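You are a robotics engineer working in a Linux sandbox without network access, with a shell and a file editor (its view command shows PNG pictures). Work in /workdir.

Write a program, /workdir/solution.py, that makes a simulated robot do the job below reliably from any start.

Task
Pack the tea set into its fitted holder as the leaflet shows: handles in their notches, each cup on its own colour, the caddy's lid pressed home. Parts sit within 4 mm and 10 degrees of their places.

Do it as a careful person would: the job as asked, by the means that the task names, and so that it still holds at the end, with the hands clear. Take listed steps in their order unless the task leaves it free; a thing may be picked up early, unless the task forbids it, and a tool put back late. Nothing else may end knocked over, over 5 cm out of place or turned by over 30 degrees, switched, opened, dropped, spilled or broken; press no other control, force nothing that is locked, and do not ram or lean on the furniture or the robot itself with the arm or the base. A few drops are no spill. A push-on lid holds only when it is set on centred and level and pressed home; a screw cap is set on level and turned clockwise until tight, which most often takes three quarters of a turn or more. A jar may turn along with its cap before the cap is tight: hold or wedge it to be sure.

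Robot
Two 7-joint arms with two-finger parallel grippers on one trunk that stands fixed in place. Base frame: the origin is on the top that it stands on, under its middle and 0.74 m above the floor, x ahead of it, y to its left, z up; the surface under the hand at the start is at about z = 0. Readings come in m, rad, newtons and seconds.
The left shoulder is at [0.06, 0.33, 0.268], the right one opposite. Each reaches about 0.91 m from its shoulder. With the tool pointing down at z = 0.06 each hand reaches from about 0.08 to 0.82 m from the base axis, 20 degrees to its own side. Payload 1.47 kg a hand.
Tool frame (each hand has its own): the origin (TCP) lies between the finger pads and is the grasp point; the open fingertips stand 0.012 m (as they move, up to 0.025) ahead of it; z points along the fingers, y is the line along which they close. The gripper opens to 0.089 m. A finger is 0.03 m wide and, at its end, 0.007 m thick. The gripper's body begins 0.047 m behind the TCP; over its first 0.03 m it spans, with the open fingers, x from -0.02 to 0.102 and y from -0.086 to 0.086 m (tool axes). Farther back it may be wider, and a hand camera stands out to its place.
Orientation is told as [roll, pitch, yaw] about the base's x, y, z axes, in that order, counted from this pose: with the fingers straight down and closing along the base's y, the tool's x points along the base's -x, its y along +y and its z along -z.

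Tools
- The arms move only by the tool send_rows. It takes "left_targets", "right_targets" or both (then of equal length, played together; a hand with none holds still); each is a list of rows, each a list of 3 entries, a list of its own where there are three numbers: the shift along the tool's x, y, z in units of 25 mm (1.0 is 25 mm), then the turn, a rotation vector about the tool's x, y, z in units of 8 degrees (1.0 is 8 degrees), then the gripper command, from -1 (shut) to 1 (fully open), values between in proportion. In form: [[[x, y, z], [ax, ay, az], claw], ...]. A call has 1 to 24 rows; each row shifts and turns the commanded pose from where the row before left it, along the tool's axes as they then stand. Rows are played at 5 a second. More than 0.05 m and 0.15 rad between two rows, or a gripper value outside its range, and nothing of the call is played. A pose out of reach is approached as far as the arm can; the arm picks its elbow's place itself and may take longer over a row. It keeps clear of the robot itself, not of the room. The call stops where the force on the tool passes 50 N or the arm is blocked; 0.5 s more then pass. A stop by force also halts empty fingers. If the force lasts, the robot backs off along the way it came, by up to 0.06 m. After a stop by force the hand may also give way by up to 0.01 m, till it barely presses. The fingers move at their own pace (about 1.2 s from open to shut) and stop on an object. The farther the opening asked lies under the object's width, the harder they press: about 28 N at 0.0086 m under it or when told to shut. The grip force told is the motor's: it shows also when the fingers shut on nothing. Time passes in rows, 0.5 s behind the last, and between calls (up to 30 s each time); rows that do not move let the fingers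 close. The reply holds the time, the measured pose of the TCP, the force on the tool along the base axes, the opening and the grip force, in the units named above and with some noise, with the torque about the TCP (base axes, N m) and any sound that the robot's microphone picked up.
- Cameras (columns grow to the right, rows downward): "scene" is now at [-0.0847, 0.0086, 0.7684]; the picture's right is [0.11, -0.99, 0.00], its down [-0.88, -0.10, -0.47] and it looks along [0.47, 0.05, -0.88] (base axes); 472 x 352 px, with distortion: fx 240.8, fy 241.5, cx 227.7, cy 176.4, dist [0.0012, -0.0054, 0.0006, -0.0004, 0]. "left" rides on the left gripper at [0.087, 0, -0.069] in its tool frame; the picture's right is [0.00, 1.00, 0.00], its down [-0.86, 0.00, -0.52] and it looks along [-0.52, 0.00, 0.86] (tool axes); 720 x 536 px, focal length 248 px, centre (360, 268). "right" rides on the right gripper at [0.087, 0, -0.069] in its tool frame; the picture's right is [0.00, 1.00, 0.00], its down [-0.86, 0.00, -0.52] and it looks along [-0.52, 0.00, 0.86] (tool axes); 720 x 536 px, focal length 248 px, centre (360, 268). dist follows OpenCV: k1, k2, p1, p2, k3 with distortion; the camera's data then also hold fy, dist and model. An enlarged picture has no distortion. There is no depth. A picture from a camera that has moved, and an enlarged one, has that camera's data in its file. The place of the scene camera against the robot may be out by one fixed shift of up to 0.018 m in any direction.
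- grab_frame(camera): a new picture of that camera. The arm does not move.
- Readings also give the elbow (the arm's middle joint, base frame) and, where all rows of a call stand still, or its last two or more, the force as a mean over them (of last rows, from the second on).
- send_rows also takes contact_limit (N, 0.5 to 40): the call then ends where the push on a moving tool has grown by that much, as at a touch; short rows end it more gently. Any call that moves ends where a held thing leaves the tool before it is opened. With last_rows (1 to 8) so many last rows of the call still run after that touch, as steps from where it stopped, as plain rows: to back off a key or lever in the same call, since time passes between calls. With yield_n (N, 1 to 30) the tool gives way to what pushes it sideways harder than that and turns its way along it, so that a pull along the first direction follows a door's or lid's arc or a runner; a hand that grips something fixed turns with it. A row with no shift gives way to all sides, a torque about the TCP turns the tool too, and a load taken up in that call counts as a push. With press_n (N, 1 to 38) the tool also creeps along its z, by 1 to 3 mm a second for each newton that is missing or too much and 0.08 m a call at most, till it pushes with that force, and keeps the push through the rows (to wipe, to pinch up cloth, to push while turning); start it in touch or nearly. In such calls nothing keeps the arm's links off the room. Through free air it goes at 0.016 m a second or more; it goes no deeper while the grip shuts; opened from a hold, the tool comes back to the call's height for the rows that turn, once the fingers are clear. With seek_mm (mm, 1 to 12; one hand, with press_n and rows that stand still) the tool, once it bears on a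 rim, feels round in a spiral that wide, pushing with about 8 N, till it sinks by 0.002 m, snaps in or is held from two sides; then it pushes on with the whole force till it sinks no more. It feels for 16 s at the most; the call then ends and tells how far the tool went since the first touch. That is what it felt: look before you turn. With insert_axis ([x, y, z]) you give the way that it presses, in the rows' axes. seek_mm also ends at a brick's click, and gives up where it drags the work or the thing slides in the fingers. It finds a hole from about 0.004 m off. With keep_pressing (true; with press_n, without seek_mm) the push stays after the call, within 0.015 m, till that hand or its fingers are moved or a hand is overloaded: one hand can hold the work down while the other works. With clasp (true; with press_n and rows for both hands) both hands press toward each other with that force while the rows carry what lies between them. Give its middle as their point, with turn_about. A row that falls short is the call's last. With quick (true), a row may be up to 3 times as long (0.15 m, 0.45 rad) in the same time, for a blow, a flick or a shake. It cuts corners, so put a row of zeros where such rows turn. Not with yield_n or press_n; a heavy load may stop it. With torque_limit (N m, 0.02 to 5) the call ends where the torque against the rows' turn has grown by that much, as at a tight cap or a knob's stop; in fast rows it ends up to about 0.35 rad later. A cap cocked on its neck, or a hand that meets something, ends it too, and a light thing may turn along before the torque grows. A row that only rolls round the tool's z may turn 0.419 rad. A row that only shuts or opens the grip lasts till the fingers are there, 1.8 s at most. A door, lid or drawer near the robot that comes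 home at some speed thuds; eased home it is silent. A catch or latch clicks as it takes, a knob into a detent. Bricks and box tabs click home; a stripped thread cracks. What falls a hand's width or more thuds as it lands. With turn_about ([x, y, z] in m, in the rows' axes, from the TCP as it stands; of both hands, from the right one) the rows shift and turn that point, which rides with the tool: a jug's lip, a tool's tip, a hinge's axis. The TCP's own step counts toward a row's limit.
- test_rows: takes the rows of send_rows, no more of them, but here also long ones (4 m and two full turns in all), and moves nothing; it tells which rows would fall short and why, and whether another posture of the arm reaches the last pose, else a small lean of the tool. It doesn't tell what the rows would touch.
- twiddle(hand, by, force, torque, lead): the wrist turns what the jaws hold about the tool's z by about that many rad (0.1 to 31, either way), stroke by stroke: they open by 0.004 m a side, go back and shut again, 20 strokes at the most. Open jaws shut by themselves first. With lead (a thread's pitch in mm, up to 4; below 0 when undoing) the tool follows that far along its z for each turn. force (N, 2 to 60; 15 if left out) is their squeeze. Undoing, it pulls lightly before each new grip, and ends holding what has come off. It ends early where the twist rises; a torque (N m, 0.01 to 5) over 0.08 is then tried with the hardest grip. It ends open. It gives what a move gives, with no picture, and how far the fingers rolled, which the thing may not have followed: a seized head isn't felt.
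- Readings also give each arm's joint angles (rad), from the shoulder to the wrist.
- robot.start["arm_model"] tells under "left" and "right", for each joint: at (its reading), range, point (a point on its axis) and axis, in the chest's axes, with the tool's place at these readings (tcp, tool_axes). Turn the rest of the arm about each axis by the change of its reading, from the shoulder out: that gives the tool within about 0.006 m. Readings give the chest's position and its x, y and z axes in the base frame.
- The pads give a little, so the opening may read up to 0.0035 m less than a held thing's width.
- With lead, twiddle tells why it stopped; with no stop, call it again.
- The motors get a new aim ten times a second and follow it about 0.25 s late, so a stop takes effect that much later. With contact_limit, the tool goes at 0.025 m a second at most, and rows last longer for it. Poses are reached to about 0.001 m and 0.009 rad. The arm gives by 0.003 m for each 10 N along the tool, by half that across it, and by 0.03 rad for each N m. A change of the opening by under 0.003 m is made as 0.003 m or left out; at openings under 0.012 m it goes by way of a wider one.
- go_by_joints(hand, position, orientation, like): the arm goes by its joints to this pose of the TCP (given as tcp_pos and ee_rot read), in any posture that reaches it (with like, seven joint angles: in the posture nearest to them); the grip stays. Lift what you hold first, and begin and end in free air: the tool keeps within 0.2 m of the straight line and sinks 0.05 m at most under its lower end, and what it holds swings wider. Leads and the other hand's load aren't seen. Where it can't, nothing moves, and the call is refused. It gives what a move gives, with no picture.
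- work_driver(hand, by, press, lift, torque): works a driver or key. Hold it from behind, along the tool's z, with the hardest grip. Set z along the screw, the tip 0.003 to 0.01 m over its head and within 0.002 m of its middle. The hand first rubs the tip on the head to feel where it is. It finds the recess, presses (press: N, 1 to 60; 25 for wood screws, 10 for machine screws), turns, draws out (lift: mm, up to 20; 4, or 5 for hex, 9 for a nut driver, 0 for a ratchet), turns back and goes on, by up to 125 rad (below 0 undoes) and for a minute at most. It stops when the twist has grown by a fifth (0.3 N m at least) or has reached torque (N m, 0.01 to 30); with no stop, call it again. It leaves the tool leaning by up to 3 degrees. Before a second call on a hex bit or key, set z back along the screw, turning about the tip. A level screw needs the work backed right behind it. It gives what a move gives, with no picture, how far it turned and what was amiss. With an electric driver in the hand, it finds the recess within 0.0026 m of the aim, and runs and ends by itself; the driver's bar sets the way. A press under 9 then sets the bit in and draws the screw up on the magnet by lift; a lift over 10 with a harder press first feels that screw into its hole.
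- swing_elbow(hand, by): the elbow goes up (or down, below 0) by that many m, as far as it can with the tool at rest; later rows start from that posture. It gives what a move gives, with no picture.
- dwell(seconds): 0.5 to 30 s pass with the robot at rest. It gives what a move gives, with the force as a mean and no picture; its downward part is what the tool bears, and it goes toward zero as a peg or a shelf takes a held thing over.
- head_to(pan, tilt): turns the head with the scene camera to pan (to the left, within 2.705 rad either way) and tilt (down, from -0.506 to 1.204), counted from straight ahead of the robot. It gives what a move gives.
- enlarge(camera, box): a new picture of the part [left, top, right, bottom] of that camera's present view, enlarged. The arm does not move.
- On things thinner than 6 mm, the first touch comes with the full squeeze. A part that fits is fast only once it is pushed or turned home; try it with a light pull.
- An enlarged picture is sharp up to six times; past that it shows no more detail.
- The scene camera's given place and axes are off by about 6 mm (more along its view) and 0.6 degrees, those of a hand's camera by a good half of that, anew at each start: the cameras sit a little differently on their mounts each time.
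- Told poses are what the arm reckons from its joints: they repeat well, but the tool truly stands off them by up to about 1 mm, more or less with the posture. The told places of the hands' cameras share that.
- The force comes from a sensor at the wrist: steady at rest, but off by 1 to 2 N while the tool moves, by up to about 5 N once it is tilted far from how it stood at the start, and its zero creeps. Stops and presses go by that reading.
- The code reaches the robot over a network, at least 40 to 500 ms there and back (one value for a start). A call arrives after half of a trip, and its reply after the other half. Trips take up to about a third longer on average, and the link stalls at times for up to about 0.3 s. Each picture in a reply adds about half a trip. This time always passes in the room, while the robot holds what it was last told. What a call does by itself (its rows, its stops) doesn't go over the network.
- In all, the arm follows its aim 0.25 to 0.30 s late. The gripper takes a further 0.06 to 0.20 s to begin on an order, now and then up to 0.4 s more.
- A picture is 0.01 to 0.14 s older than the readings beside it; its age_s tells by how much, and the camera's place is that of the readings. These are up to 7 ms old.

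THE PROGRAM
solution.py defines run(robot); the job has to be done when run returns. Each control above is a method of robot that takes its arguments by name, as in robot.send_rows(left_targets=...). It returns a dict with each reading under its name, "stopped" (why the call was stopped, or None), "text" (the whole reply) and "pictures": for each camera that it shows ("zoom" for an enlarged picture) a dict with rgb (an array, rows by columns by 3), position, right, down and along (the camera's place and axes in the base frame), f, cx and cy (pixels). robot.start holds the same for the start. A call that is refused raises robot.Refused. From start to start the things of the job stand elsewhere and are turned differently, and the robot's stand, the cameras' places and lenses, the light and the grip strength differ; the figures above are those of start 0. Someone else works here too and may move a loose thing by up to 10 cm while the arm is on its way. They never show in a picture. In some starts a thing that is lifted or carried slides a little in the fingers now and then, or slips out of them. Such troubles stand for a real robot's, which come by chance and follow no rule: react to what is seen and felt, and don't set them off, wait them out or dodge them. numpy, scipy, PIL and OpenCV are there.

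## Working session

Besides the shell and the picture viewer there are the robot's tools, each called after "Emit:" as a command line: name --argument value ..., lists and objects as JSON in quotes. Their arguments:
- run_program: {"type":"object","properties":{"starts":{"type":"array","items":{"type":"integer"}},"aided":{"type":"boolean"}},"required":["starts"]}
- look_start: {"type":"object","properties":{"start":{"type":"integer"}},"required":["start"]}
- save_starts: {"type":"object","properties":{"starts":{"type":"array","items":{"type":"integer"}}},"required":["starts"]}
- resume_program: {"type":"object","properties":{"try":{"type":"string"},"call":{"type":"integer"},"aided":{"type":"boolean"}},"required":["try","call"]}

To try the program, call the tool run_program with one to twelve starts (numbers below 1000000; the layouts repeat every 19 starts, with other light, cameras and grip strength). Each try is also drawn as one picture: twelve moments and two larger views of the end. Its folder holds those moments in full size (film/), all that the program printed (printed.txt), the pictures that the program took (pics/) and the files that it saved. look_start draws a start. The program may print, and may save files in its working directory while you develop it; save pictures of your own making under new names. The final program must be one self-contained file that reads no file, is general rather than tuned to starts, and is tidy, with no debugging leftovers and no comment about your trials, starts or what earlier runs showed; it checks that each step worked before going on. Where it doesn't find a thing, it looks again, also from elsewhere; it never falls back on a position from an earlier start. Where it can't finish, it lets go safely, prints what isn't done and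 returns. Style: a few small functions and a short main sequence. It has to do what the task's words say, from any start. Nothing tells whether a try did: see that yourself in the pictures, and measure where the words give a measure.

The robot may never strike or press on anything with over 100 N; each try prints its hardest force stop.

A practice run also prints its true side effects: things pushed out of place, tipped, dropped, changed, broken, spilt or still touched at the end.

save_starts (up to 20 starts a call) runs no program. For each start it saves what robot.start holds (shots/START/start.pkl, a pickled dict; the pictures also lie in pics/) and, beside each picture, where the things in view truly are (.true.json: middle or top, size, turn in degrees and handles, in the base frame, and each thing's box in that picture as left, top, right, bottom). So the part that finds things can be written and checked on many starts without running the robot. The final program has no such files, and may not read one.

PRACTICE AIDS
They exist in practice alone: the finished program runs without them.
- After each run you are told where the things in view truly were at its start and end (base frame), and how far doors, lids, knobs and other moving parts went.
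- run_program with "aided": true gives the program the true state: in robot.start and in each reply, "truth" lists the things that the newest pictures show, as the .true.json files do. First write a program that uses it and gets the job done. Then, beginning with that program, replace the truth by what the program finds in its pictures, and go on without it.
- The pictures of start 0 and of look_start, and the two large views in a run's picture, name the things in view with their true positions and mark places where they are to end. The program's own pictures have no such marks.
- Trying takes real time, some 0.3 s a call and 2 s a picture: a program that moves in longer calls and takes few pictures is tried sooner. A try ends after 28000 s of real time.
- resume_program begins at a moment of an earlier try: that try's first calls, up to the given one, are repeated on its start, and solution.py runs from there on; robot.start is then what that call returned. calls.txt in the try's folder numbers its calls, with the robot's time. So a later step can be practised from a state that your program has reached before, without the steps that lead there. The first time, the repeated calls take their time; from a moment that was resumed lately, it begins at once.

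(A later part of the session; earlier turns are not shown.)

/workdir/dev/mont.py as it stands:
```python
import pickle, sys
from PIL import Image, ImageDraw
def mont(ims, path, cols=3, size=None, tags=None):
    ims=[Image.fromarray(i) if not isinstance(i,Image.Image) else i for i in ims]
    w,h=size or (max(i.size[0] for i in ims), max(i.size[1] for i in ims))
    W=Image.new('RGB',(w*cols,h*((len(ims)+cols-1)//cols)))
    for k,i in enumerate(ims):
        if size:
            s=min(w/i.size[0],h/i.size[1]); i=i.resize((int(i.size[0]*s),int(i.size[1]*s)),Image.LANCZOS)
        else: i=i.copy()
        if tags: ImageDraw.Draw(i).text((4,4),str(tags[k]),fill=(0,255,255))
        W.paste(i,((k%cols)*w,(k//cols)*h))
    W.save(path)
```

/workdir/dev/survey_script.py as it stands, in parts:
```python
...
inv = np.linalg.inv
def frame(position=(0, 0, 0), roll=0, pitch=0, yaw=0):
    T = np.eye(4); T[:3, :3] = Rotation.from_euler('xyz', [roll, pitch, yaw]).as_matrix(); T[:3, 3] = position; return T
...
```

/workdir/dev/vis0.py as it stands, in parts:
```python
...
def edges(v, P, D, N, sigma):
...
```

```bash
mkdir -p /workdir/src && cd /workdir && cat > src/1_geometry.py <<'E'
"""Pack the tea set into its fitted holder.

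The hand cameras find the things by matching their outlines to the edges in the pictures. Each part is then
gripped where fingers and arm have room, measured again in the hand and lowered into its seat, in the leaflet's
order. Lengths are in metres, except in the tables of shapes, which are in millimetres.
"""
from dataclasses import dataclass
from functools import cached_property

import cv2
import numpy as np
from numpy.linalg import inv, norm
from scipy.ndimage import maximum_filter1d
from scipy.spatial import ConvexHull
from scipy.spatial.transform import Rotation

MM, DEG = 0.001, np.pi / 180
BOARD_TOP, HOLDER_TOP = 6 * MM, 34 * MM


# ---------------------------------------------------------------- poses

def frame(position=(0, 0, 0), roll=0, pitch=0, yaw=0):
    pose = np.eye(4)
    pose[:3, :3] = Rotation.from_euler('xyz', [roll, pitch, yaw]).as_matrix()
    pose[:3, 3] = position
    return pose


def apply(pose, points):
    return points @ pose[:3, :3].T + pose[:3, 3]


def raised(pose, height):
    return frame((0, 0, height)) @ pose


def nudged(pose, step):
    """The pose shifted by step[:3] and turned about its own origin by the rotation vector step[3:]."""
    moved = frame(pose[:3, 3] + step[:3])
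    moved[:3, :3] = Rotation.from_rotvec(step[3:]).as_matrix() @ pose[:3, :3]
    return moved


def turn_of(pose):
    return Rotation.from_matrix(pose[:3, :3]).as_rotvec()


def tilt_of(pose):
    return np.arccos(np.clip(pose[2, 2], -1, 1))


def apart(a, b):
    return norm(a[:3, 3] - b[:3, 3])


def unit(vectors):
    return vectors / norm(vectors, axis=-1, keepdims=True)


def circle(count):
    return np.arange(count) * 2 * np.pi / count


E
cat > src/2_shapes.py <<'E'
# ---------------------------------------------------------------- shapes

def ring(radius, z, x=0, y=0, count=48):
    return np.c_[x + radius * np.cos(circle(count)), y + radius * np.sin(circle(count)), np.full(count, z)] * MM


def lathe(*profile):
    return np.vstack([ring(radius, z) for radius, z in profile])


def polygon(corners, z):
    return np.array([(x, y, z) for x, y in corners]) * MM


def rectangle(x0, x1, y0, y1, z):
    return polygon([(x0, y0), (x1, y0), (x1, y1), (x0, y1)], z)


def block(x0, x1, y0, y1, z0, z1):
    return np.vstack([rectangle(x0, x1, y0, y1, z0), rectangle(x0, x1, y0, y1, z1)])


def tube(*knots):
    ball = np.vstack([ring(np.cos(b), np.sin(b), count=12) for b in np.linspace(-1.3, 1.3, 7)])
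    balls = [ball * radius + np.array([x, 0, z]) * MM for x, z, radius in knots]
    return [np.vstack(pair) for pair in zip(balls, balls[1:])]


@dataclass(eq=False)
class Shape:
    """Convex solids and visible rims, with the origin in the middle of the foot and any handle toward +x."""
    solids: list
    rims: list
    keyed: bool = False

    @cached_property
    def surface(self):
        points = []
        for solid in self.solids:
            for a, b, c in solid[ConvexHull(solid).simplices]:
                count = int(max(norm(b - a), norm(c - b), norm(a - c)) / (4 * MM)) + 1
                u, v = np.array(np.triu_indices(count + 1))[..., None] / count
                points.append(b + u * (c - a) + (1 - v) * (a - b) + u * (a - b))
        points = np.vstack(points)
        return points[np.unique(np.round(points / (3 * MM)), axis=0, return_index=True)[1]]


BIG_WELLS = [(29.7, 47.9, 81.4), (27.9, 47.9, -22), (22.8, 47.9, -103)]
CUP_WELLS = [(20.5, -26, y) for y in (96, 32, -32, -96)]
HOLDER = Shape([block(-95, 95, -140, 140, -28, 0)],
               [rectangle(-95, 95, -140, 140, 0), rectangle(-83, -64, -66.9, 66.9, 0)]
               + [ring(radius, 0, x, y) for radius, x, y in BIG_WELLS + CUP_WELLS], keyed=True)
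LEAFLET = Shape([apply(frame(pitch=-62 * DEG), block(0, 298, -210, 210, 0, 2))], [], keyed=True)
TEAPOT = Shape([lathe((23.6, 0), (27.4, 4), (28.4, 12), (28.6, 24), (28.4, 36), (25.9, 46), (24, 51)),
                *tube((-30, 24.2, 5.5), (-38.8, 31, 5.3), (-44.3, 43, 4.2)),
                *tube(*[(x, z, 3.36) for x, z in [(27, 40.5), (41.2, 42.3), (46.4, 38.9), (48.2, 33), (48.2, 20),
                                                  (45.7, 13), (40, 10.1), (27, 9.4)]])],
               [ring(20, 51.6)], keyed=True)
PITCHER = Shape([lathe((21.2, 0), (25.2, 5), (26.2, 25), (26.1, 58)),
                 np.vstack([block(24, 43.5, -3.3, 3.3, 13, 41), block(24, 38, -3.3, 3.3, 7.5, 46.2)]),
                 np.array([(-24, 8.8, 58), (-24, -8.8, 58), (-34.1, 0, 58), (-25, 0, 42)]) * MM],
                [ring(26.1, 58), ring(23, 58)], keyed=True)
INFUSER = Shape([lathe((24.1, 31.6), (24.1, 34.9)), lathe((16.4, 0), (18.3, 31))], [ring(24.1, 34.9), ring(16.7, 34.5)])
SIEVE = Shape([lathe((27.7, 13.7), (27.7, 16.7)), lathe((18, 0), (20, 13))], [ring(27.7, 16.7), ring(19.2, 16.4)])
POT_LID = Shape([lathe((23, 6.4), (23, 9)), lathe((6, 13), (7.9, 24.7), (5, 27.6))], [ring(7.9, 24.7)])
CADDY = Shape([lathe((20.7, 0), (20.7, 56))], [ring(20.7, 56)])
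CADDY_LID = Shape([lathe((23.8, 0), (23.6, 12.8), (22.9, 15.1))], [ring(22.9, 15.1)])
CUP = Shape([lathe((14, 0), (17.2, 3), (20.5, 36))], [ring(20.5, 36), ring(17.7, 36)])
TONG_ARMS = [[(-65, 0), (-65, 3.8 * s), (65, 7.9 * s), (65, 6.1 * s), (-40.6, 0)] for s in (1, -1)]
TONGS = Shape([np.vstack([polygon(arm, 0), polygon(arm, 14.4)]) for arm in TONG_ARMS],
              [polygon(arm, 14.4) for arm in TONG_ARMS], keyed=True)


E
cat > src/3_vision.py <<'E'
# ---------------------------------------------------------------- seeing

class View:
    """A hand camera's picture. The mount corrects the camera's told place; blinds are solids that hide things."""

    def __init__(self, picture, mount, blinds=()):
        self.told = frame(picture['position'])
        self.told[:3, :3] = Rotation.from_matrix(np.c_[picture['right'], picture['down'], picture['along']]).as_matrix()
        self.camera = self.told @ mount
        self.focal, self.centre = picture['f'], np.array([picture['cx'], picture['cy']]) - 0.5
        self.rgb = np.asarray(picture['rgb'], np.float32) / 255
        self.image = cv2.GaussianBlur(np.sqrt(self.rgb), (0, 0), 0.8)
        self.clear = np.pad(np.ones(np.array(self.rgb.shape[:2]) - 8, np.float32), 4)
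        for solid in blinds:
            hull = cv2.convexHull(self.pixels(solid)).astype(np.int32)
            cv2.fillConvexPoly(self.clear, hull, 0)
            cv2.polylines(self.clear, [hull], True, 0, 5)

    def pixels(self, points):
        local = (points - self.camera[:3, 3]).astype(np.float32) @ self.camera[:3, :3].astype(np.float32)
        return local[..., :2] * (self.focal / np.maximum(local[..., 2:], 0.01)) + self.centre.astype(np.float32)

    def sample(self, layer, points):
        """The layer's values at a two-dimensional array of points; zero outside the picture."""
        return cv2.remap(layer, self.pixels(points), None, cv2.INTER_LINEAR)

    @cached_property
    def grain(self):
        """For each pixel: how clearly an edge runs there, as cosine and sine of twice its angle, and if it is seen."""
        dx, dy = (cv2.Sobel(self.image, cv2.CV_32F, *order) / 4 for order in ((1, 0), (0, 1)))
        xx, yy, xy = (dx * dx).sum(2), (dy * dy).sum(2), (dx * dy).sum(2)
        grain = np.dstack([yy - xx, -2 * xy]) / (xx + yy + 0.05 ** 2)[..., None]
        return np.dstack([cv2.GaussianBlur(grain, (0, 0), 1.2), np.ones_like(xx)]) * self.clear[..., None]


def along(loop, step):
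    """Evenly spaced points on a closed line, and its direction at them."""
    sides = np.roll(loop, -1, 0) - loop
    ends = np.r_[0, np.cumsum(norm(sides, axis=1))]
    places = np.arange(step / 2, ends[-1], step)
    side = np.searchsorted(ends, places) - 1
    directions = sides[side] / np.diff(ends)[side, None]
    return loop[side] + directions * (places - ends[side])[:, None], directions


def outline(shape, pose, view, step=2 * MM):
    """Points and directions of the edges that the shape shows in the view: its rims and its silhouette."""
    lines = [along(apply(pose, rim), step) for rim in shape.rims]
    solids = [apply(pose, solid) for solid in shape.solids]
    loops = [solid[cv2.convexHull(view.pixels(solid), returnPoints=False)[:, 0]] for solid in solids]
    hulls = [view.pixels(loop) for loop in loops]
    for loop, own in zip(loops, hulls):
        points, directions = along(loop, step)
        pixels, free = view.pixels(points)[:, None], np.ones(len(points), bool)
        for hull in hulls:
            if hull is not own:
                side, offset = np.roll(hull, -1, 0) - hull, pixels - hull
                free &= (side[:, 0] * offset[..., 1] <= side[:, 1] * offset[..., 0]).any(1)
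        lines.append((points[free], directions[free]))
    return tuple(np.vstack(column) for column in zip(*lines))


def edge_offsets(shape, pose, view, reach):
    """The outline's visible points, their normals, how far along these an edge lies, and how sure that is."""
    points, directions = outline(shape, pose, view)
    seen = view.sample(view.clear, points[None])[0] > 0.99
    points, directions = points[seen], directions[seen]
    normals = unit(np.cross(points - view.camera[:3, 3], directions))
    if not seen.any():
        return points, normals, np.zeros(0), np.zeros(0)
    step = apart(pose, view.camera) / view.focal / 2
    reach = max(reach, 2 * step)
    count = int(3 * reach / step) + 3
    places = np.arange(-count, count + 1) * step
    across = points[:, None] + places[:, None] * normals[:, None]
    profile = sum(view.sample(view.image, across + shift * MM * directions[:, None]) for shift in (-0.6, 0, 0.6)) / 3
    slope = norm(profile[:, 2:] - profile[:, :-2], axis=2)
    before, here, after = slope[:, :-2], slope[:, 1:-1], slope[:, 2:]
    peak = (here > after) & (here >= before)
    offsets = places[2:-2] + peak * step * (after - before) / np.maximum(4 * here - 2 * after - 2 * before, 1e-9)
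    weights = peak * here ** 2 / (here ** 2 + 0.025 ** 2) * np.exp(-0.5 * (offsets / reach) ** 2)
    total = weights.sum(1)
    return points, normals, (weights * offsets).sum(1) / (total + 1e-9), total / (total + 0.15)


def least_step(slopes, offsets, weights, damping):
    slopes, offsets, weights = np.vstack(slopes), np.concatenate(offsets), np.concatenate(weights)
    return np.linalg.solve(slopes.T @ (slopes * weights[:, None]) + np.diag(damping), slopes.T @ (weights * offsets))


FREE = np.array([0.1, 0.1, 0.1, 1e-4, 1e-4, 1e-4])
LEVEL = np.array([0.1, 0.1, 1e9, 1e9, 1e9, 1e-4])
REACHES = np.array([2.5, 2, 1.5, 1.5, 1, 1, 0.7, 0.5, 0.35, 0.3]) * MM


def fit(shape, pose, views, damping=FREE, reaches=REACHES):
    """Draw the pose onto the edges in the views. Gives the pose and the share of its outline that lies on edges."""
    for reach in reaches:
        points, normals, offsets, weights = zip(*(edge_offsets(shape, pose, view, reach) for view in views))
        slopes = [np.c_[n, np.cross(p - pose[:3, 3], n)] for p, n in zip(points, normals)]
        pose = nudged(pose, least_step(slopes, offsets, weights, damping))
    weights = np.concatenate(weights)
    return pose, weights.sum() / (len(weights) + 5)


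def calibrate(holder, views):
    """Fit the holder's pose and the camera's mount together to views of one camera. Gives both."""
    mount = np.eye(4)
    for reach in np.repeat(REACHES, 2):
        slopes, offsets, weights = [], [], []
        for view in views:
            points, normals, offset, weight = edge_offsets(HOLDER, holder, view, reach)
            axes, eye = view.camera[:3, :3], view.camera[:3, 3]
            slopes.append(np.c_[normals, np.cross(points - holder[:3, 3], normals),
                                -normals @ axes, -np.cross(points - eye, normals) @ axes])
            offsets.append(offset)
            weights.append(weight)
        step = least_step(slopes, offsets, weights, np.r_[LEVEL, FREE])
        holder, mount = nudged(holder, step[:6]), mount @ nudged(np.eye(4), step[6:])
        for view in views:
            view.camera = view.told @ mount
    return holder, mount


def search(shape, views, spots, turns, count, step=7 * MM):
    """Try the shape in every turn at every spot. Gives the best poses that lie apart, best first."""
    hits, seen = np.zeros((2, len(turns), len(spots)))
    tiles = np.unique(np.round(spots[:, :2] / 0.16), axis=0, return_inverse=True)[1].ravel()
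    for tile in (np.flatnonzero(tiles == t) for t in range(tiles.max() + 1)):
        middle = spots[tile].mean(0)
        for view in views:
            if not view.sample(view.clear, spots[tile][None]).any():
                continue
            for k, turn in enumerate(turns):
                points, directions = outline(shape, frame(middle) @ turn, view, step)
                run = view.pixels(points + MM * directions) - view.pixels(points)
                angle = 2 * np.arctan2(run[:, 1], run[:, 0])
                grain = view.sample(view.grain, points + (spots[tile] - middle)[:, None])
                hits[k, tile] += grain[..., 0] @ np.cos(angle) + grain[..., 1] @ np.sin(angle)
                seen[k, tile] += grain[..., 2].sum(1)
    score = hits / (seen + 0.15 * seen.max() + 1)
    turn, score, poses = score.argmax(0), score.max(0), []
    for _ in range(count):
        best = score.argmax()
        poses.append(frame(spots[best]) @ turns[turn[best]])
        score[norm(spots - spots[best], axis=1) < 15 * MM] = -1
    return poses


def grid(x0, x1, y0, y1, z, step):
    x, y = np.meshgrid(np.arange(x0, x1, step), np.arange(y0, y1, step))
    return np.c_[x.ravel(), y.ravel(), np.full(x.size, z)]


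E
cat src/[1-3]_*.py > dev/core.py
cat > dev/t_holder.py <<'E'
import sys,pickle,time; sys.path.insert(0,'dev')
from core import *
out={}
for s in range(19,31):
    V=pickle.load(open(f'runs/007_start{s}/views.pkl','rb'))
    tr={t['name']:t for v in V for t in v['truth']}
    res={}
    for side in ('left','right'):
        t0=time.time()
        views=[View(v['pic'],np.eye(4)) for v in V if v['side']==side]
        c=search(HOLDER,views[2:],grid(.2,.5,-.25,.25,HOLDER_TOP,5*MM),[frame(yaw=a) for a in circle(120)],3,12*MM)
        t1=time.time()
        H,m=calibrate(c[0],views)
        q=fit(HOLDER,H,views,LEVEL,REACHES[-1:])[1]
        print(s,side,np.round(c[0][:3,3]*1e3),np.round(H[:3,3]*1e3-np.array(tr['fitted tea holder']['centre'])*1e3,1)[:2],np.round(turn_of(H)[2]/DEG,2),'mount',np.round(m[:3,3]*1e3,1),np.round(turn_of(m)/DEG,2),round(q,2),round(t1-t0,1),round(time.time()-t1,1))
        res[side]=(H,m)
    out[s]=res
pickle.dump(out,open('dev/mounts.pkl','wb'))
E
python dev/t_holder.py
```

```text
Still running in the background as job /tmp/bash_jobs.1000/f405adb3285e (pid 2074).
```

```bash
cd /workdir && J=/tmp/bash_jobs.1000/f405adb3285e; cat $J/stdout $J/stderr; cat $J/rc; ps aux --sort=-%cpu | head -4; ls src dev
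```

```text
19 left [325.  30.  34.] [ 0.2 -0.1] -0.03 mount [-0.9 -2.3 -2.9] [ 0.03 -0.18  0.43] 0.84 26.7 0.6
19 right [320.  35.  34.] [2.3 0.6] -0.07 mount [ 4.5 -1.1 -1.2] [ 0.1  -0.1  -0.07] 0.84 25.5 0.6
20 left [320. -20.  34.] [ 0.1 -0.2] 0.01 mount [-0.1 -0.  -3.6] [ 0.38 -0.16 -0.12] 0.84 26.7 0.6
20 right [320. -20.  34.] [ 0.1 -0.1] 0.01 mount [ 2.4  1.7 -2.4] [ 0.21  0.06 -0.21] 0.85 27.7 0.7
21 left [320.  80.  34.] [-0.1 -0.3] -0.07 mount [ 1.8  1.6 -3.6] [ 0.26 -0.3  -0.05] 0.84 27.6 0.7
21 right [315.  75.  34.] [-4.1 -6.4] -0.8 mount [ 1.6 -4.8  3.5] [-0.83 -0.63  0.73] 0.55 26.6 0.5
22 left [325.  75.  34.] [ 4.2 -2.9] -0.2 mount [ 0.6 -4.4 -1.5] [-0.84  0.14  0.43] 0.53 28.0 0.7
22 right [320.  80.  34.] [-0.9  0.9] 0.17 mount [-0.4  1.2 -2.3] [0.35 0.05 0.09] 0.84 27.1 0.5
23 left [ 320. -120.   34.] [-0.4 -0.1] -0.0 mount [-1.  -0.9 -2.1] [ 0.12 -0.19 -0.06] 0.83 26.9 0.4
23 right [ 325. -115.   34.] [5.6 5.2] -0.01 mount [-1.4  1.1 -1.4] [ 0.32 -0.05  0.21] 0.65 26.0 0.7
24 left [320. -20.  34.] [ 0.6 -0.2] 0.05 mount [1.9 0.6 0. ] [ 0.5  -0.06  0.19] 0.84 27.4 0.6
24 right [325. -15.  34.] [4.3 3.1] 0.06 mount [ 3.8  0.1 -0.7] [-0.06 -0.35  0.13] 0.62 26.9 0.7
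25 left [320. -20.  34.] [0.1 0.4] 0.01 mount [ 5.  -3.5  2.6] [-0.1  -0.53 -0.1 ] 0.82 26.8 0.6
25 right [320. -20.  34.] [0.1 0.9] 0.19 mount [-0.7  4.  -2.8] [ 0.23 -0.45  0.12] 0.83 26.8 0.6
26 left [320.  80.  34.] [-0.  -0.6] -0.01 mount [ 2.7  1.  -5.7] [ 0.03 -0.31  0.16] 0.82 27.4 0.7
26 right [315.  80.  34.] [-5.   0.2] -0.23 mount [-0.9 -3.3  6.3] [-0.61  0.41  0.38] 0.68 28.1 0.5
27 left [320. -20.  34.] [ 0.1 -0.8] -0.01 mount [ 3.3 -2.5  0.6] [ 0.   -0.38 -0.1 ] 0.84 27.6 0.5
27 right [320. -20.  34.] [ 0.3 -1.8] -0.2 mount [ 1.9 -1.1  8.5] [0.17 0.16 0.19] 0.84 27.7 0.6
28 left [320.  85.  34.] [ 0.3 -0.4] 0.01 mount [3.1 0.4 3.5] [ 0.05  0.19 -0.23] 0.84 26.5 0.7
28 right [320.  80.  34.] [-0.3 -0.1] 0.16 mount [ 3.4 -2.6 -3.3] [-0.14 -0.22 -0.1 ] 0.83 26.3 0.5
29 left [320. -70.  34.] [-0.5 -0.8] -0.13 mount [ 0.7  0.5 -6.3] [-0.17 -0.31  0.03] 0.85 25.8 0.5
29 right [325. -65.  34.] [1.7 0.4] 0.06 mount [1.8 0.6 1.9] [-0.37  0.07 -0.12] 0.81 26.0 0.7
30 left [320.  80.  34.] [0.7 0.6] 0.1 mount [-0.  -0.9 -2.8] [-0.32  0.13 -0.24] 0.84 26.2 0.6
30 right [320.  80.  34.] [0.5 0.3] 0.0 mount [-1.6  1.  -3.7] [ 0.17  0.13 -0.2 ] 0.82 24.3 0.4
0
USER       PID %CPU %MEM    VSZ   RSS TTY      STAT START   TIME COMMAND
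root         1  0.2  0.3  64880 13140 ?        S<Ll Jan01   0:20 /process_api --firecracker-init --addr 0.0.0.0:2024 --max-ws-buffer-size 32768 --block-local-connections --log-vsock-port 5002 --control-vsock-port 5001 --listen-vsock-port 2024 --tcp-readiness-only --auth-required
dev:
base.py
calib0.py
core.py
geo.py
mont.py
mount14.pkl
mounts.pkl
shape.py
shape2.py
shape3.py
shape4.py
survey_script.py
t_holder.py
vis0.py

src:
1_geometry.py
2_shapes.py
3_vision.py
```

```bash
cd /workdir && python - <<'E'
s=open('src/3_vision.py').read()
a=s.index("        self.camera = self.told @ mount"); b=s.index("        self.rgb =")
s=s[:a]+"""        focal = picture['f']
        self.lens = np.array([[focal, 0, picture['cx'] - 0.5, 0], [0, focal, picture['cy'] - 0.5, 0], [0, 0, 1, 0]])
        self.set_mount(mount)
"""+s[b:]
a=s.index("    def pixels(self"); b=s.index("    def sample(")
s=s[:a]+"""    def set_mount(self, mount):
        self.camera = self.told @ mount
        self.projection = self.lens @ inv(self.camera)

    def pixels(self, points):
        flat = np.asarray(points, np.float32).reshape(-1, 1, 3)
        return cv2.perspectiveTransform(flat, self.projection).reshape(*points.shape[:-1], 2)

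"""+s[b:]
s=s.replace("view.focal","view.lens[0, 0]").replace("view.camera = view.told @ mount","view.set_mount(mount)")
s=s.replace("""    @cached_property
    def grain(self):""","""    @cache
    def grain(self, blur):""").replace("(0, 0), 1.2), np.ones_like","(0, 0), blur), np.ones_like")
s=s.replace("def search(shape, views, spots, turns, count, step=7 * MM):","def search(shape, views, spots, turns, count, coarse=1):")
s=s.replace("view, step)\n                run","view, 7 * MM * coarse)\n                run")
s=s.replace("grain = view.sample(view.grain, points + (spots[tile] - middle)[:, None])","shifts = np.tile(np.float32(spots[tile] - middle), len(points)) + np.float32(points).ravel()\n                grain = view.sample(view.grain(1.2 * coarse), shifts.reshape(len(tile), -1, 3))")
s=s.replace('''def calibrate(holder, views):
    """Fit the holder's pose and the camera's mount together to views of one camera. Gives both."""
    mount = np.eye(4)
    for reach in np.repeat(REACHES, 2):
        slopes, offsets, weights = [], [], []
        for view in views:
''','''def calibrate(holder, mount, views):
    """Fit the holder's pose and the camera's mount together to views of one camera. Gives both."""
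    for reach in np.repeat(REACHES, 2):
        slopes, offsets, weights = [], [], []
        for view in views:
            view.set_mount(mount)
''').replace('''        for view in views:
            view.set_mount(mount)
    return holder''','''    return holder''')
open('src/3_vision.py','w').write(s)
g=open('src/1_geometry.py').read().replace("from functools import cached_property","from functools import cache, cached_property"); open('src/1_geometry.py','w').write(g)
E
cat src/[1-3]_*.py > dev/core.py
cat > dev/t_holder.py <<'E'
import sys,pickle,time; sys.path.insert(0,'dev')
from core import *
out={}
for s in range(19,31):
    V=pickle.load(open(f'runs/007_start{s}/views.pkl','rb'))
    tr={t['name']:t for v in V for t in v['truth']}; T=np.array(tr['fitted tea holder']['centre'])
    res={}
    for side in ('left','right'):
        t0=time.time()
        views=[View(v['pic'],np.eye(4)) for v in V if v['side']==side]
        own=[]
        for v in views[2:]:
            c=search(HOLDER,[v],grid(.2,.5,-.25,.25,HOLDER_TOP,7*MM),[frame(yaw=a+.04) for a in circle(80)],3,2.5)
            own.append(max((fit(HOLDER,p,[v],FREE,np.r_[4*MM,4*MM,3*MM,REACHES]) for p in c),key=lambda r:r[1]))
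        t1=time.time()
        H=frame([*(own[0][0]+own[1][0])[:2,3]/2,HOLDER_TOP],yaw=turn_of(own[0][0])[2])
        m=inv(views[2].told)@H@inv(own[0][0])@views[2].told
        H,m=calibrate(H,m,views)
        q=[round(float(fit(HOLDER,H,[v],LEVEL,REACHES[-1:])[1]),2) for v in views]
        print(s,side[0],[round(float(o[1]),2) for o in own],np.round(H[:3,3]*1e3-T*1e3,1)[:2],np.round(turn_of(H)[2]/DEG,2),'mount',np.round(m[:3,3]*1e3,1),np.round(turn_of(m)/DEG,2),q,round(t1-t0,1),flush=True)
        res[side]=(H,m)
    out[s]=res
pickle.dump(out,open('dev/mounts.pkl','wb'))
E
timeout 500 python dev/t_holder.py
```

```text
19 l [0.84, 0.83] [ 0.2 -0.1] -0.03 mount [-0.9 -2.3 -2.9] [ 0.03 -0.18  0.43] [0.84, 0.85, 0.84, 0.83] 5.5
19 r [0.84, 0.84] [2.3 0.6] -0.07 mount [ 4.5 -1.1 -1.2] [ 0.1  -0.1  -0.07] [0.84, 0.84, 0.84, 0.83] 5.6
20 l [0.84, 0.84] [ 0.1 -0.2] 0.01 mount [-0.1 -0.  -3.6] [ 0.38 -0.16 -0.12] [0.86, 0.83, 0.83, 0.84] 5.7
20 r [0.84, 0.85] [ 0.1 -0.1] 0.01 mount [ 2.4  1.7 -2.4] [ 0.21  0.06 -0.21] [0.86, 0.85, 0.84, 0.85] 6.3
21 l [0.84, 0.85] [-0.1 -0.3] -0.07 mount [ 1.8  1.6 -3.6] [ 0.26 -0.3  -0.05] [0.84, 0.85, 0.83, 0.84] 6.2
21 r [0.82, 0.82] [-0.3 -0.3] -0.05 mount [3.3 0.6 7.4] [-0.56  0.34  0.25] [0.85, 0.0, 0.82, 0.81] 5.4
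22 l [0.82, 0.84] [0.2 1.2] 0.11 mount [ 5.3 -3.4 -2.2] [-0.09  0.21  0.05] [0.82, 0.83, 0.81, 0.83] 5.2
22 r [0.83, 0.84] [-0.9  0.9] 0.17 mount [-0.4  1.2 -2.3] [0.35 0.05 0.09] [0.86, 0.0, 0.83, 0.83] 4.5
23 l [0.83, 0.83] [-0.4 -0.1] -0.0 mount [-1.  -0.9 -2.1] [ 0.12 -0.19 -0.06] [0.83, 0.0, 0.83, 0.83] 4.7
23 r [0.83, 0.83] [-0.2 -0.1] -0.04 mount [3.2 5.3 1.7] [0.22 0.03 0.24] [0.84, 0.83, 0.83, 0.83] 5.3
24 l [0.84, 0.83] [ 0.6 -0.2] 0.05 mount [1.9 0.6 0. ] [ 0.5  -0.06  0.19] [0.85, 0.86, 0.84, 0.83] 5.9
24 r [0.82, 0.82] [1.4 0.1] 0.03 mount [6.6 2.5 1.3] [-0.07 -0.35  0.12] [0.84, 0.82, 0.81, 0.81] 5.6
25 l [0.82, 0.82] [0.1 0.4] 0.01 mount [ 5.  -3.4  2.6] [-0.1  -0.53 -0.1 ] [0.85, 0.81, 0.82, 0.82] 6.0
25 r [0.82, 0.83] [0.1 0.9] 0.19 mount [-0.7  4.  -2.8] [ 0.23 -0.45  0.12] [0.85, 0.82, 0.82, 0.82] 5.9
26 l [0.82, 0.83] [-0.  -0.6] -0.02 mount [ 2.7  1.  -5.7] [ 0.03 -0.31  0.16] [0.82, 0.83, 0.81, 0.83] 6.2
26 r [0.83, 0.82] [-0.8  0. ] 0.21 mount [-1.7  3.3  9.2] [-0.2   0.64 -0.03] [0.85, 0.0, 0.82, 0.82] 4.5
27 l [0.84, 0.84] [ 0.1 -0.8] -0.01 mount [ 3.3 -2.5  0.6] [ 0.   -0.38 -0.1 ] [0.86, 0.85, 0.83, 0.84] 4.7
27 r [0.84, 0.84] [ 0.3 -1.8] -0.2 mount [ 1.9 -1.1  8.5] [0.17 0.16 0.19] [0.85, 0.84, 0.84, 0.84] 5.4
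28 l [0.83, 0.84] [ 0.3 -0.4] 0.01 mount [3.1 0.4 3.5] [ 0.05  0.19 -0.23] [0.84, 0.85, 0.83, 0.84] 4.8
28 r [0.82, 0.83] [-0.3 -0.1] 0.16 mount [ 3.4 -2.6 -3.3] [-0.14 -0.22 -0.1 ] [0.85, 0.0, 0.82, 0.83] 5.3
29 l [0.85, 0.84] [-0.5 -0.8] -0.13 mount [ 0.7  0.5 -6.3] [-0.17 -0.31  0.03] [0.86, 0.8, 0.85, 0.84] 5.3
29 r [0.81, 0.81] [1.7 0.4] 0.05 mount [1.8 0.6 1.9] [-0.37  0.07 -0.12] [0.83, 0.81, 0.79, 0.8] 5.5
30 l [0.83, 0.85] [0.7 0.6] 0.1 mount [-0.  -0.9 -2.8] [-0.32  0.13 -0.24] [0.84, 0.86, 0.82, 0.85] 4.8
30 r [0.81, 0.83] [0.5 0.3] 0.0 mount [-1.6  1.  -3.7] [ 0.17  0.13 -0.2 ] [0.85, 0.0, 0.8, 0.82] 4.9
```

```bash
cd /workdir && cat > dev/t_parts.py <<'E'
import sys,pickle,time; sys.path.insert(0,'dev')
from core import *
cv2.setNumThreads(1)
M=pickle.load(open('dev/mounts.pkl','rb'))
TILTS=[np.eye(4)]+[nudged(np.eye(4),np.r_[0,0,0,t*DEG*np.cos(a),t*DEG*np.sin(a),0]) for t,n in ((13,6),(24,10)) for a in circle(n)]
SH={'clay teapot':TEAPOT,'white pitcher':PITCHER,'deep infuser':INFUSER,'shallow sieve':SIEVE,'clay teapot lid':POT_LID,'red tea caddy':CADDY,'gold caddy lid':CADDY_LID,'cup':CUP,'bamboo tongs':TONGS}
def busy(views,spots):
    tot=np.zeros((len(spots),3))
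    for v in views:
        g=v.grain(1.2); layer=cv2.GaussianBlur(np.dstack([np.hypot(g[...,0],g[...,1]),g[...,2],g[...,2]]),(0,0),14)
        for i in range(0,len(spots),30000): tot[i:i+30000]+=v.sample(layer,(spots[i:i+30000]+[0,0,.015])[None])[0]
    return tot[:,0]/(tot[:,1]+.3)
def find(shape,views,spots,count):
    if shape is TONGS: poses=search(shape,views,spots[::1],[frame(yaw=a) for a in circle(90)],count,1.5)
    elif shape.keyed:
        body=Shape(shape.solids[:1],shape.rims)
        poses=[fit(body,p,views)[0] for p in search(body,views,spots,TILTS,count)]
        poses=[search(shape,views,p[None,:3,3],[frame(-p[:3,3])@p@frame(yaw=a) for a in circle(60)],1)[0] for p in poses]
    else: poses=search(shape,views,spots,TILTS,count)
    return [fit(shape,p,views) for p in poses]
if __name__=='__main__':
  for s in map(int,sys.argv[1:]):
    V=pickle.load(open(f'runs/007_start{s}/views.pkl','rb'))
    tr={t['name']:t for v in V for t in v['truth']}
    res={}
    for side in ('left','right'):
        H,m=M[s][side]; t0=time.time()
        views=[View(v['pic'],m) for v in V if v['side']==side]
        spots=grid(.04,.57,-.62,.62,4.5*MM,2.5*MM)
        spots=spots[(np.abs(apply(inv(H),spots))[:,:2]>[.105,.15]).any(1)]
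        b=busy(views,spots); keep=b>np.percentile(b,85); 
        low=[(n,round(float((b<b[norm(spots[:,:2]-t['centre'][:2],axis=1).argmin()]).mean()),2)) for n,t in tr.items() if t['size'][0]<.2 and t['centre'][1]*(1 if side=='left' else -1)>-.05]
        spots=spots[keep]
        for n,sh in SH.items(): res[side,n]=find(sh,views,spots,8 if n=='cup' else 3)
        print(s,side,round(time.time()-t0),'s; least busy',min(low,key=lambda l:l[1]),flush=True)
    pickle.dump(res,open(f'/tmp/parts{s}.pkl','wb'))
E
cat > dev/t_show.py <<'E'
import sys,pickle; sys.path.insert(0,'dev')
from t_parts import *
for s in map(int,sys.argv[1:]):
    V=pickle.load(open(f'runs/007_start{s}/views.pkl','rb')); tr={t['name']:t for v in V for t in v['truth']}
    res=pickle.load(open(f'/tmp/parts{s}.pkl','rb')); line=[]
    for n,sh in SH.items():
        c=res['left',n]+res['right',n]; P=np.vstack(sh.solids); mid=(P.max(0)+P.min(0))/2
        T=[t for k,t in tr.items() if k==n or (n=='cup' and 'cup' in k)]
        d=np.array([[norm(apply(p,mid)-t['centre']) for t in T] for p,q in c]); q=np.array([q for p,q in c])
        ok=np.array([-.004<apply(p,P)[:,2].min()<.010 for p,_ in c])
        tq=[q[d[:,j]<.004].max(initial=0) for j in range(len(T))]
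        f=(d.min(1)>.012)&ok; fq=q[f].max(initial=0)
        line.append('%s %s/%02d'%(n.split()[-1][:4],','.join('%02d'%(100*x) for x in tq),100*fq))
    print(s,' | '.join(line))
E
(timeout 560 python dev/t_parts.py 19 20 21 & timeout 560 python dev/t_parts.py 22 23 26; wait); python dev/t_show.py 19 20 21 22 23 26
```

```text
19 left 24 s; least busy ('clay teapot lid', 0.92)
22 left 25 s; least busy ('white pitcher', 0.88)
19 right 23 s; least busy ('gold caddy lid', 0.8)
22 right 23 s; least busy ('gold caddy lid', 0.86)
23 left 24 s; least busy ('clay teapot lid', 0.97)
20 left 25 s; least busy ('clay teapot lid', 0.94)
23 right 21 s; least busy ('gold caddy lid', 0.94)
20 right 25 s; least busy ('gold caddy lid', 0.87)
26 left 21 s; least busy ('shallow sieve', 0.92)
21 left 25 s; least busy ('clay teapot lid', 0.92)
26 right 26 s; least busy ('gold caddy lid', 0.9)
21 right 24 s; least busy ('gold caddy lid', 0.84)
19 teap 85/63 | pitc 84/64 | infu 83/71 | siev 82/64 | lid 82/81 | cadd 85/73 | lid 85/72 | cup 85,85,84,86/74 | tong 86/77
20 teap 84/66 | pitc 84/77 | infu 83/73 | siev 81/64 | lid 80/65 | cadd 85/75 | lid 85/76 | cup 84,00,82,86/70 | tong 86/77
21 teap 84/69 | pitc 83/56 | infu 84/72 | siev 84/69 | lid 81/77 | cadd 84/78 | lid 84/72 | cup 86,83,80,86/00 | tong 86/75
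22 teap 81/71 | pitc 84/58 | infu 82/68 | siev 77/70 | lid 00/78 | cadd 85/76 | lid 85/73 | cup 85,83,00,86/70 | tong 85/80
23 teap 81/66 | pitc 84/66 | infu 83/65 | siev 83/00 | lid 00/66 | cadd 84/82 | lid 83/69 | cup 85,83,84,00/67 | tong 85/79
26 teap 80/71 | pitc 82/73 | infu 79/68 | siev 00/68 | lid 00/71 | cadd 83/74 | lid 84/76 | cup 85,79,77,81/00 | tong 85/76
```

```bash
cd /workdir && cat > dev/show.py <<'E'
from core import *
from mont import mont
def crop(v,centre,items,half=.05,size=240):
    im=(v.rgb*255).astype(np.uint8); c=v.pixels(np.array([centre]))[0]; r=half*v.lens[0,0]/norm(np.array(centre)-v.camera[:3,3]); k=size/(2*r)
    A=np.array([[k,0,size/2-k*c[0]],[0,k,size/2-k*c[1]]]); im=cv2.warpAffine(im,A,(size,size),flags=cv2.INTER_CUBIC)
    for sh,p,col in items:
        for u in v.pixels(outline(sh,p,v,3*MM)[0])@A[:,:2].T+A[:,2]: cv2.circle(im,(int(u[0]*16),int(u[1]*16)),14,col,-1,cv2.LINE_AA,4)
    return im
E
cat > /tmp/m.py <<'E'
import sys,pickle; sys.path.insert(0,'dev')
from t_parts import *; from show import *
ims=[];tags=[]
for s in (19,20,21,22,23,26):
    V=pickle.load(open(f'runs/007_start{s}/views.pkl','rb')); tr={t['name']:t for v in V for t in v['truth']}
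    res=pickle.load(open(f'/tmp/parts{s}.pkl','rb'))
    for k,t in tr.items():
        n='cup' if 'cup' in k else k
        if n not in SH: continue
        sh=SH[n]; P=np.vstack(sh.solids); mid=(P.max(0)+P.min(0))/2
        c=res['left',n]+res['right',n]; d=[norm(apply(p,mid)-t['centre']) for p,q in c]
        if min(d)<.004: continue
        side='left' if t['centre'][1]>0 else 'right'; p,q=c[np.argmin(d)]
        print(s,k,t['centre'],t['tilt'],'nearest',np.round(apply(p,mid)-t['centre'],4),round(q,2),round(tilt_of(p)/DEG))
        for v in [View(v['pic'],M[s][side][1]) for v in V if v['side']==side]:
            if v.sample(v.clear,np.array([[t['centre']]]))[0,0]: ims.append(crop(v,t['centre'],[(sh,p,(0,255,255))])); tags.append(f'{s} {k}')
mont(ims,'view/a.png',6,None,tags)
E
python /tmp/m.py
```

```text
20 small green cup [0.515, -0.382, 0.022] 19 nearest [-0.1023  0.0909 -0.0014] 0.77 12
22 clay teapot lid [0.361, 0.489, 0.018] 19 nearest [-0.0004  0.0021  0.0034] 0.82 19
22 small blue cup [0.077, -0.207, 0.018] 0 nearest [0.1434 0.1075 0.0014] 0.74 10
23 clay teapot lid [0.351, 0.257, 0.02] 0 nearest [-0.0004 -0.0002  0.0047] 0.78 1
23 small blue cup [0.182, -0.468, 0.021] 15 nearest [-0.0019 -0.0013 -0.0038] 0.74 17
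26 clay teapot lid [0.201, 0.27, 0.02] 0 nearest [ 0.0002 -0.0009  0.0046] 0.79 2
26 shallow sieve [0.186, 0.468, 0.013] 15 nearest [0.1714 0.0052 0.0057] 0.68 16
```

View /workdir/view/a.png

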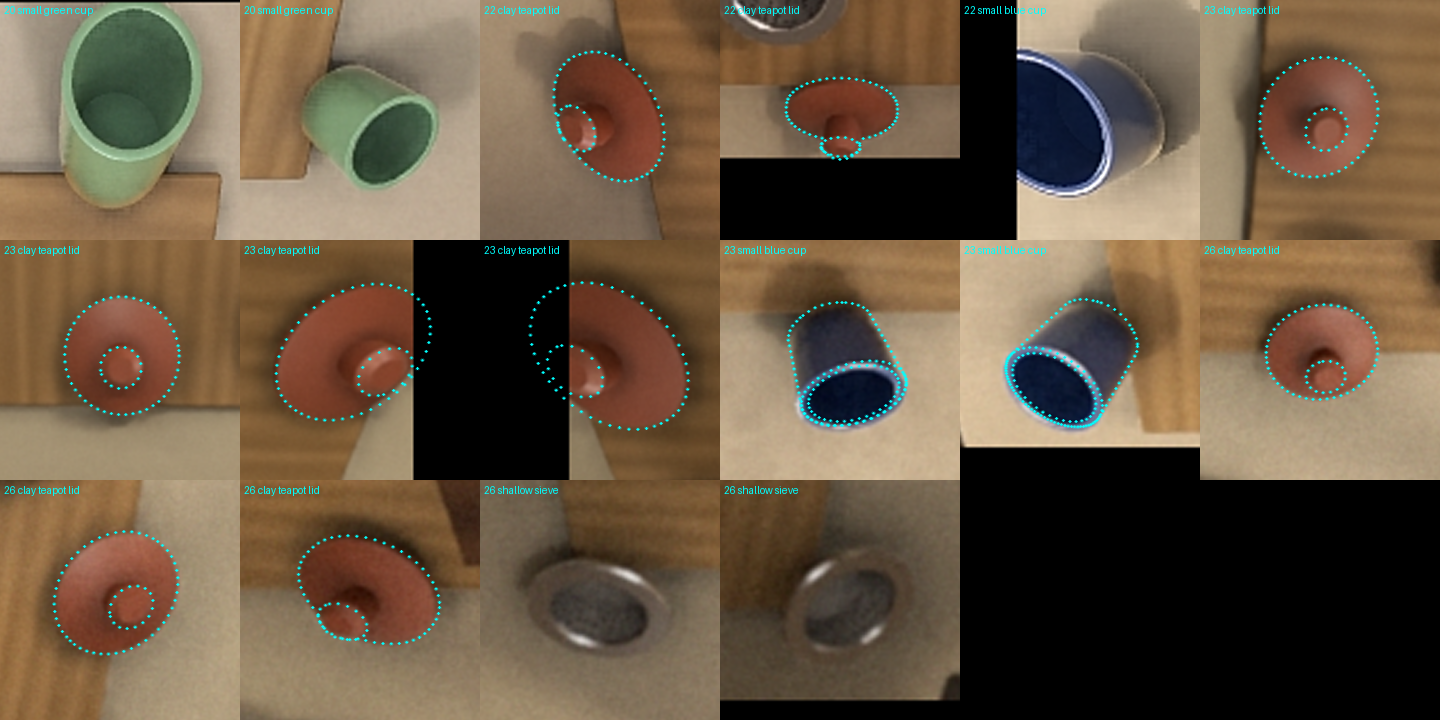

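```bash
cd /workdir && cat > /tmp/c.py <<'E'
import sys,pickle,collections; sys.path.insert(0,'dev')
from t_parts import *
def tint(views,pts):
    c=np.vstack([v.sample(v.rgb,pts[None])[0][v.sample(v.clear,pts[None])[0]>.99] for v in views])
    if len(c)<10: return None
    c=np.log(c+.02); return np.median(c-c.mean(1,keepdims=True),0), np.median(c.mean(1))
acc=collections.defaultdict(list)
for s in range(19,31):
    V=pickle.load(open(f'runs/007_start{s}/views.pkl','rb')); tr={t['name']:t for v in V for t in v['truth']}
    for side in ('left','right'):
        H,m=M[s][side]; views=[View(v['pic'],m) for v in V if v['side']==side]
        ref,rb=tint(views,apply(H,along(rectangle(-110,110,-180,180,-28),5*MM)[0])); acc['ref'].append(np.r_[ref,rb])
        for i,(r,x,y) in enumerate(CUP_WELLS):
            c,b=tint(views[2:],apply(H,ring(5,-13,x,y))); acc['well%d'%i].append(np.r_[c-ref,b-rb])
        for k,t in tr.items():
            n='cup' if 'cup' in k else k
            if n not in SH or t['tilt']>3 or t['centre'][1]*(1 if side=='left' else -1)<-.05: continue
            sh=SH[n]; P=np.vstack(sh.solids); mid=(P.max(0)+P.min(0))/2; mid[2]=0
            p=frame([*t['centre'][:2],t['foot_top_z'][0]],yaw=t['yaw']*DEG)@frame(-mid)
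            r=tint(views,apply(p,sh.surface))
            if r: acc[k].append(np.r_[r[0]-ref,r[1]-rb])
np.set_printoptions(precision=2,suppress=True,linewidth=150)
for k,a in acc.items(): a=np.array(a); print('%-18s'%k,len(a),a.mean(0),a.std(0),'maxdev %.2f'%norm((a-a.mean(0))[:,:3],axis=1).max())
E
python /tmp/c.py
```

```text
ref                24 [ 0.31  0.04 -0.35 -0.99] [0.02 0.01 0.03 0.1 ] maxdev 0.08
well0              24 [-0.22 -0.03  0.24  0.47] [0.01 0.   0.01 0.21] maxdev 0.04
well1              24 [-0.37  0.13  0.23  0.03] [0.01 0.   0.02 0.19] maxdev 0.04
well2              24 [-0.6  -0.1   0.7  -0.35] [0.01 0.   0.01 0.21] maxdev 0.04
well3              24 [ 0.21  0.19 -0.4  -0.04] [0.02 0.01 0.02 0.14] maxdev 0.06
clay teapot        12 [ 0.19 -0.11 -0.1  -0.32] [0.01 0.   0.02 0.08] maxdev 0.05
clay teapot lid    9 [ 0.18 -0.12 -0.07 -0.26] [0.02 0.   0.02 0.03] maxdev 0.05
white pitcher      10 [-0.14 -0.01  0.15  0.06] [0.01 0.   0.01 0.05] maxdev 0.03
shallow sieve      7 [-0.2  -0.04  0.23 -0.15] [0.02 0.   0.02 0.16] maxdev 0.04
bamboo tongs       19 [ 0.05  0.04 -0.09 -0.12] [0.03 0.01 0.03 0.15] maxdev 0.09
small white cup    10 [-0.2  -0.02  0.22  0.27] [0.01 0.   0.01 0.16] maxdev 0.03
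small green cup    9 [-0.33  0.1   0.2  -0.1 ] [0.01 0.01 0.01 0.11] maxdev 0.03
small blue cup     9 [-0.38 -0.09  0.48 -0.39] [0.03 0.01 0.04 0.21] maxdev 0.07
small yellow cup   13 [ 0.18  0.13 -0.31 -0.14] [0.02 0.01 0.03 0.08] maxdev 0.07
red tea caddy      12 [ 0.18 -0.08 -0.08 -0.35] [0.07 0.02 0.05 0.08] maxdev 0.21
deep infuser       8 [-0.2  -0.04  0.24 -0.21] [0.02 0.   0.01 0.11] maxdev 0.04
gold caddy lid     9 [ 0.21  0.18 -0.39  0.04] [0.03 0.01 0.04 0.14] maxdev 0.08
```

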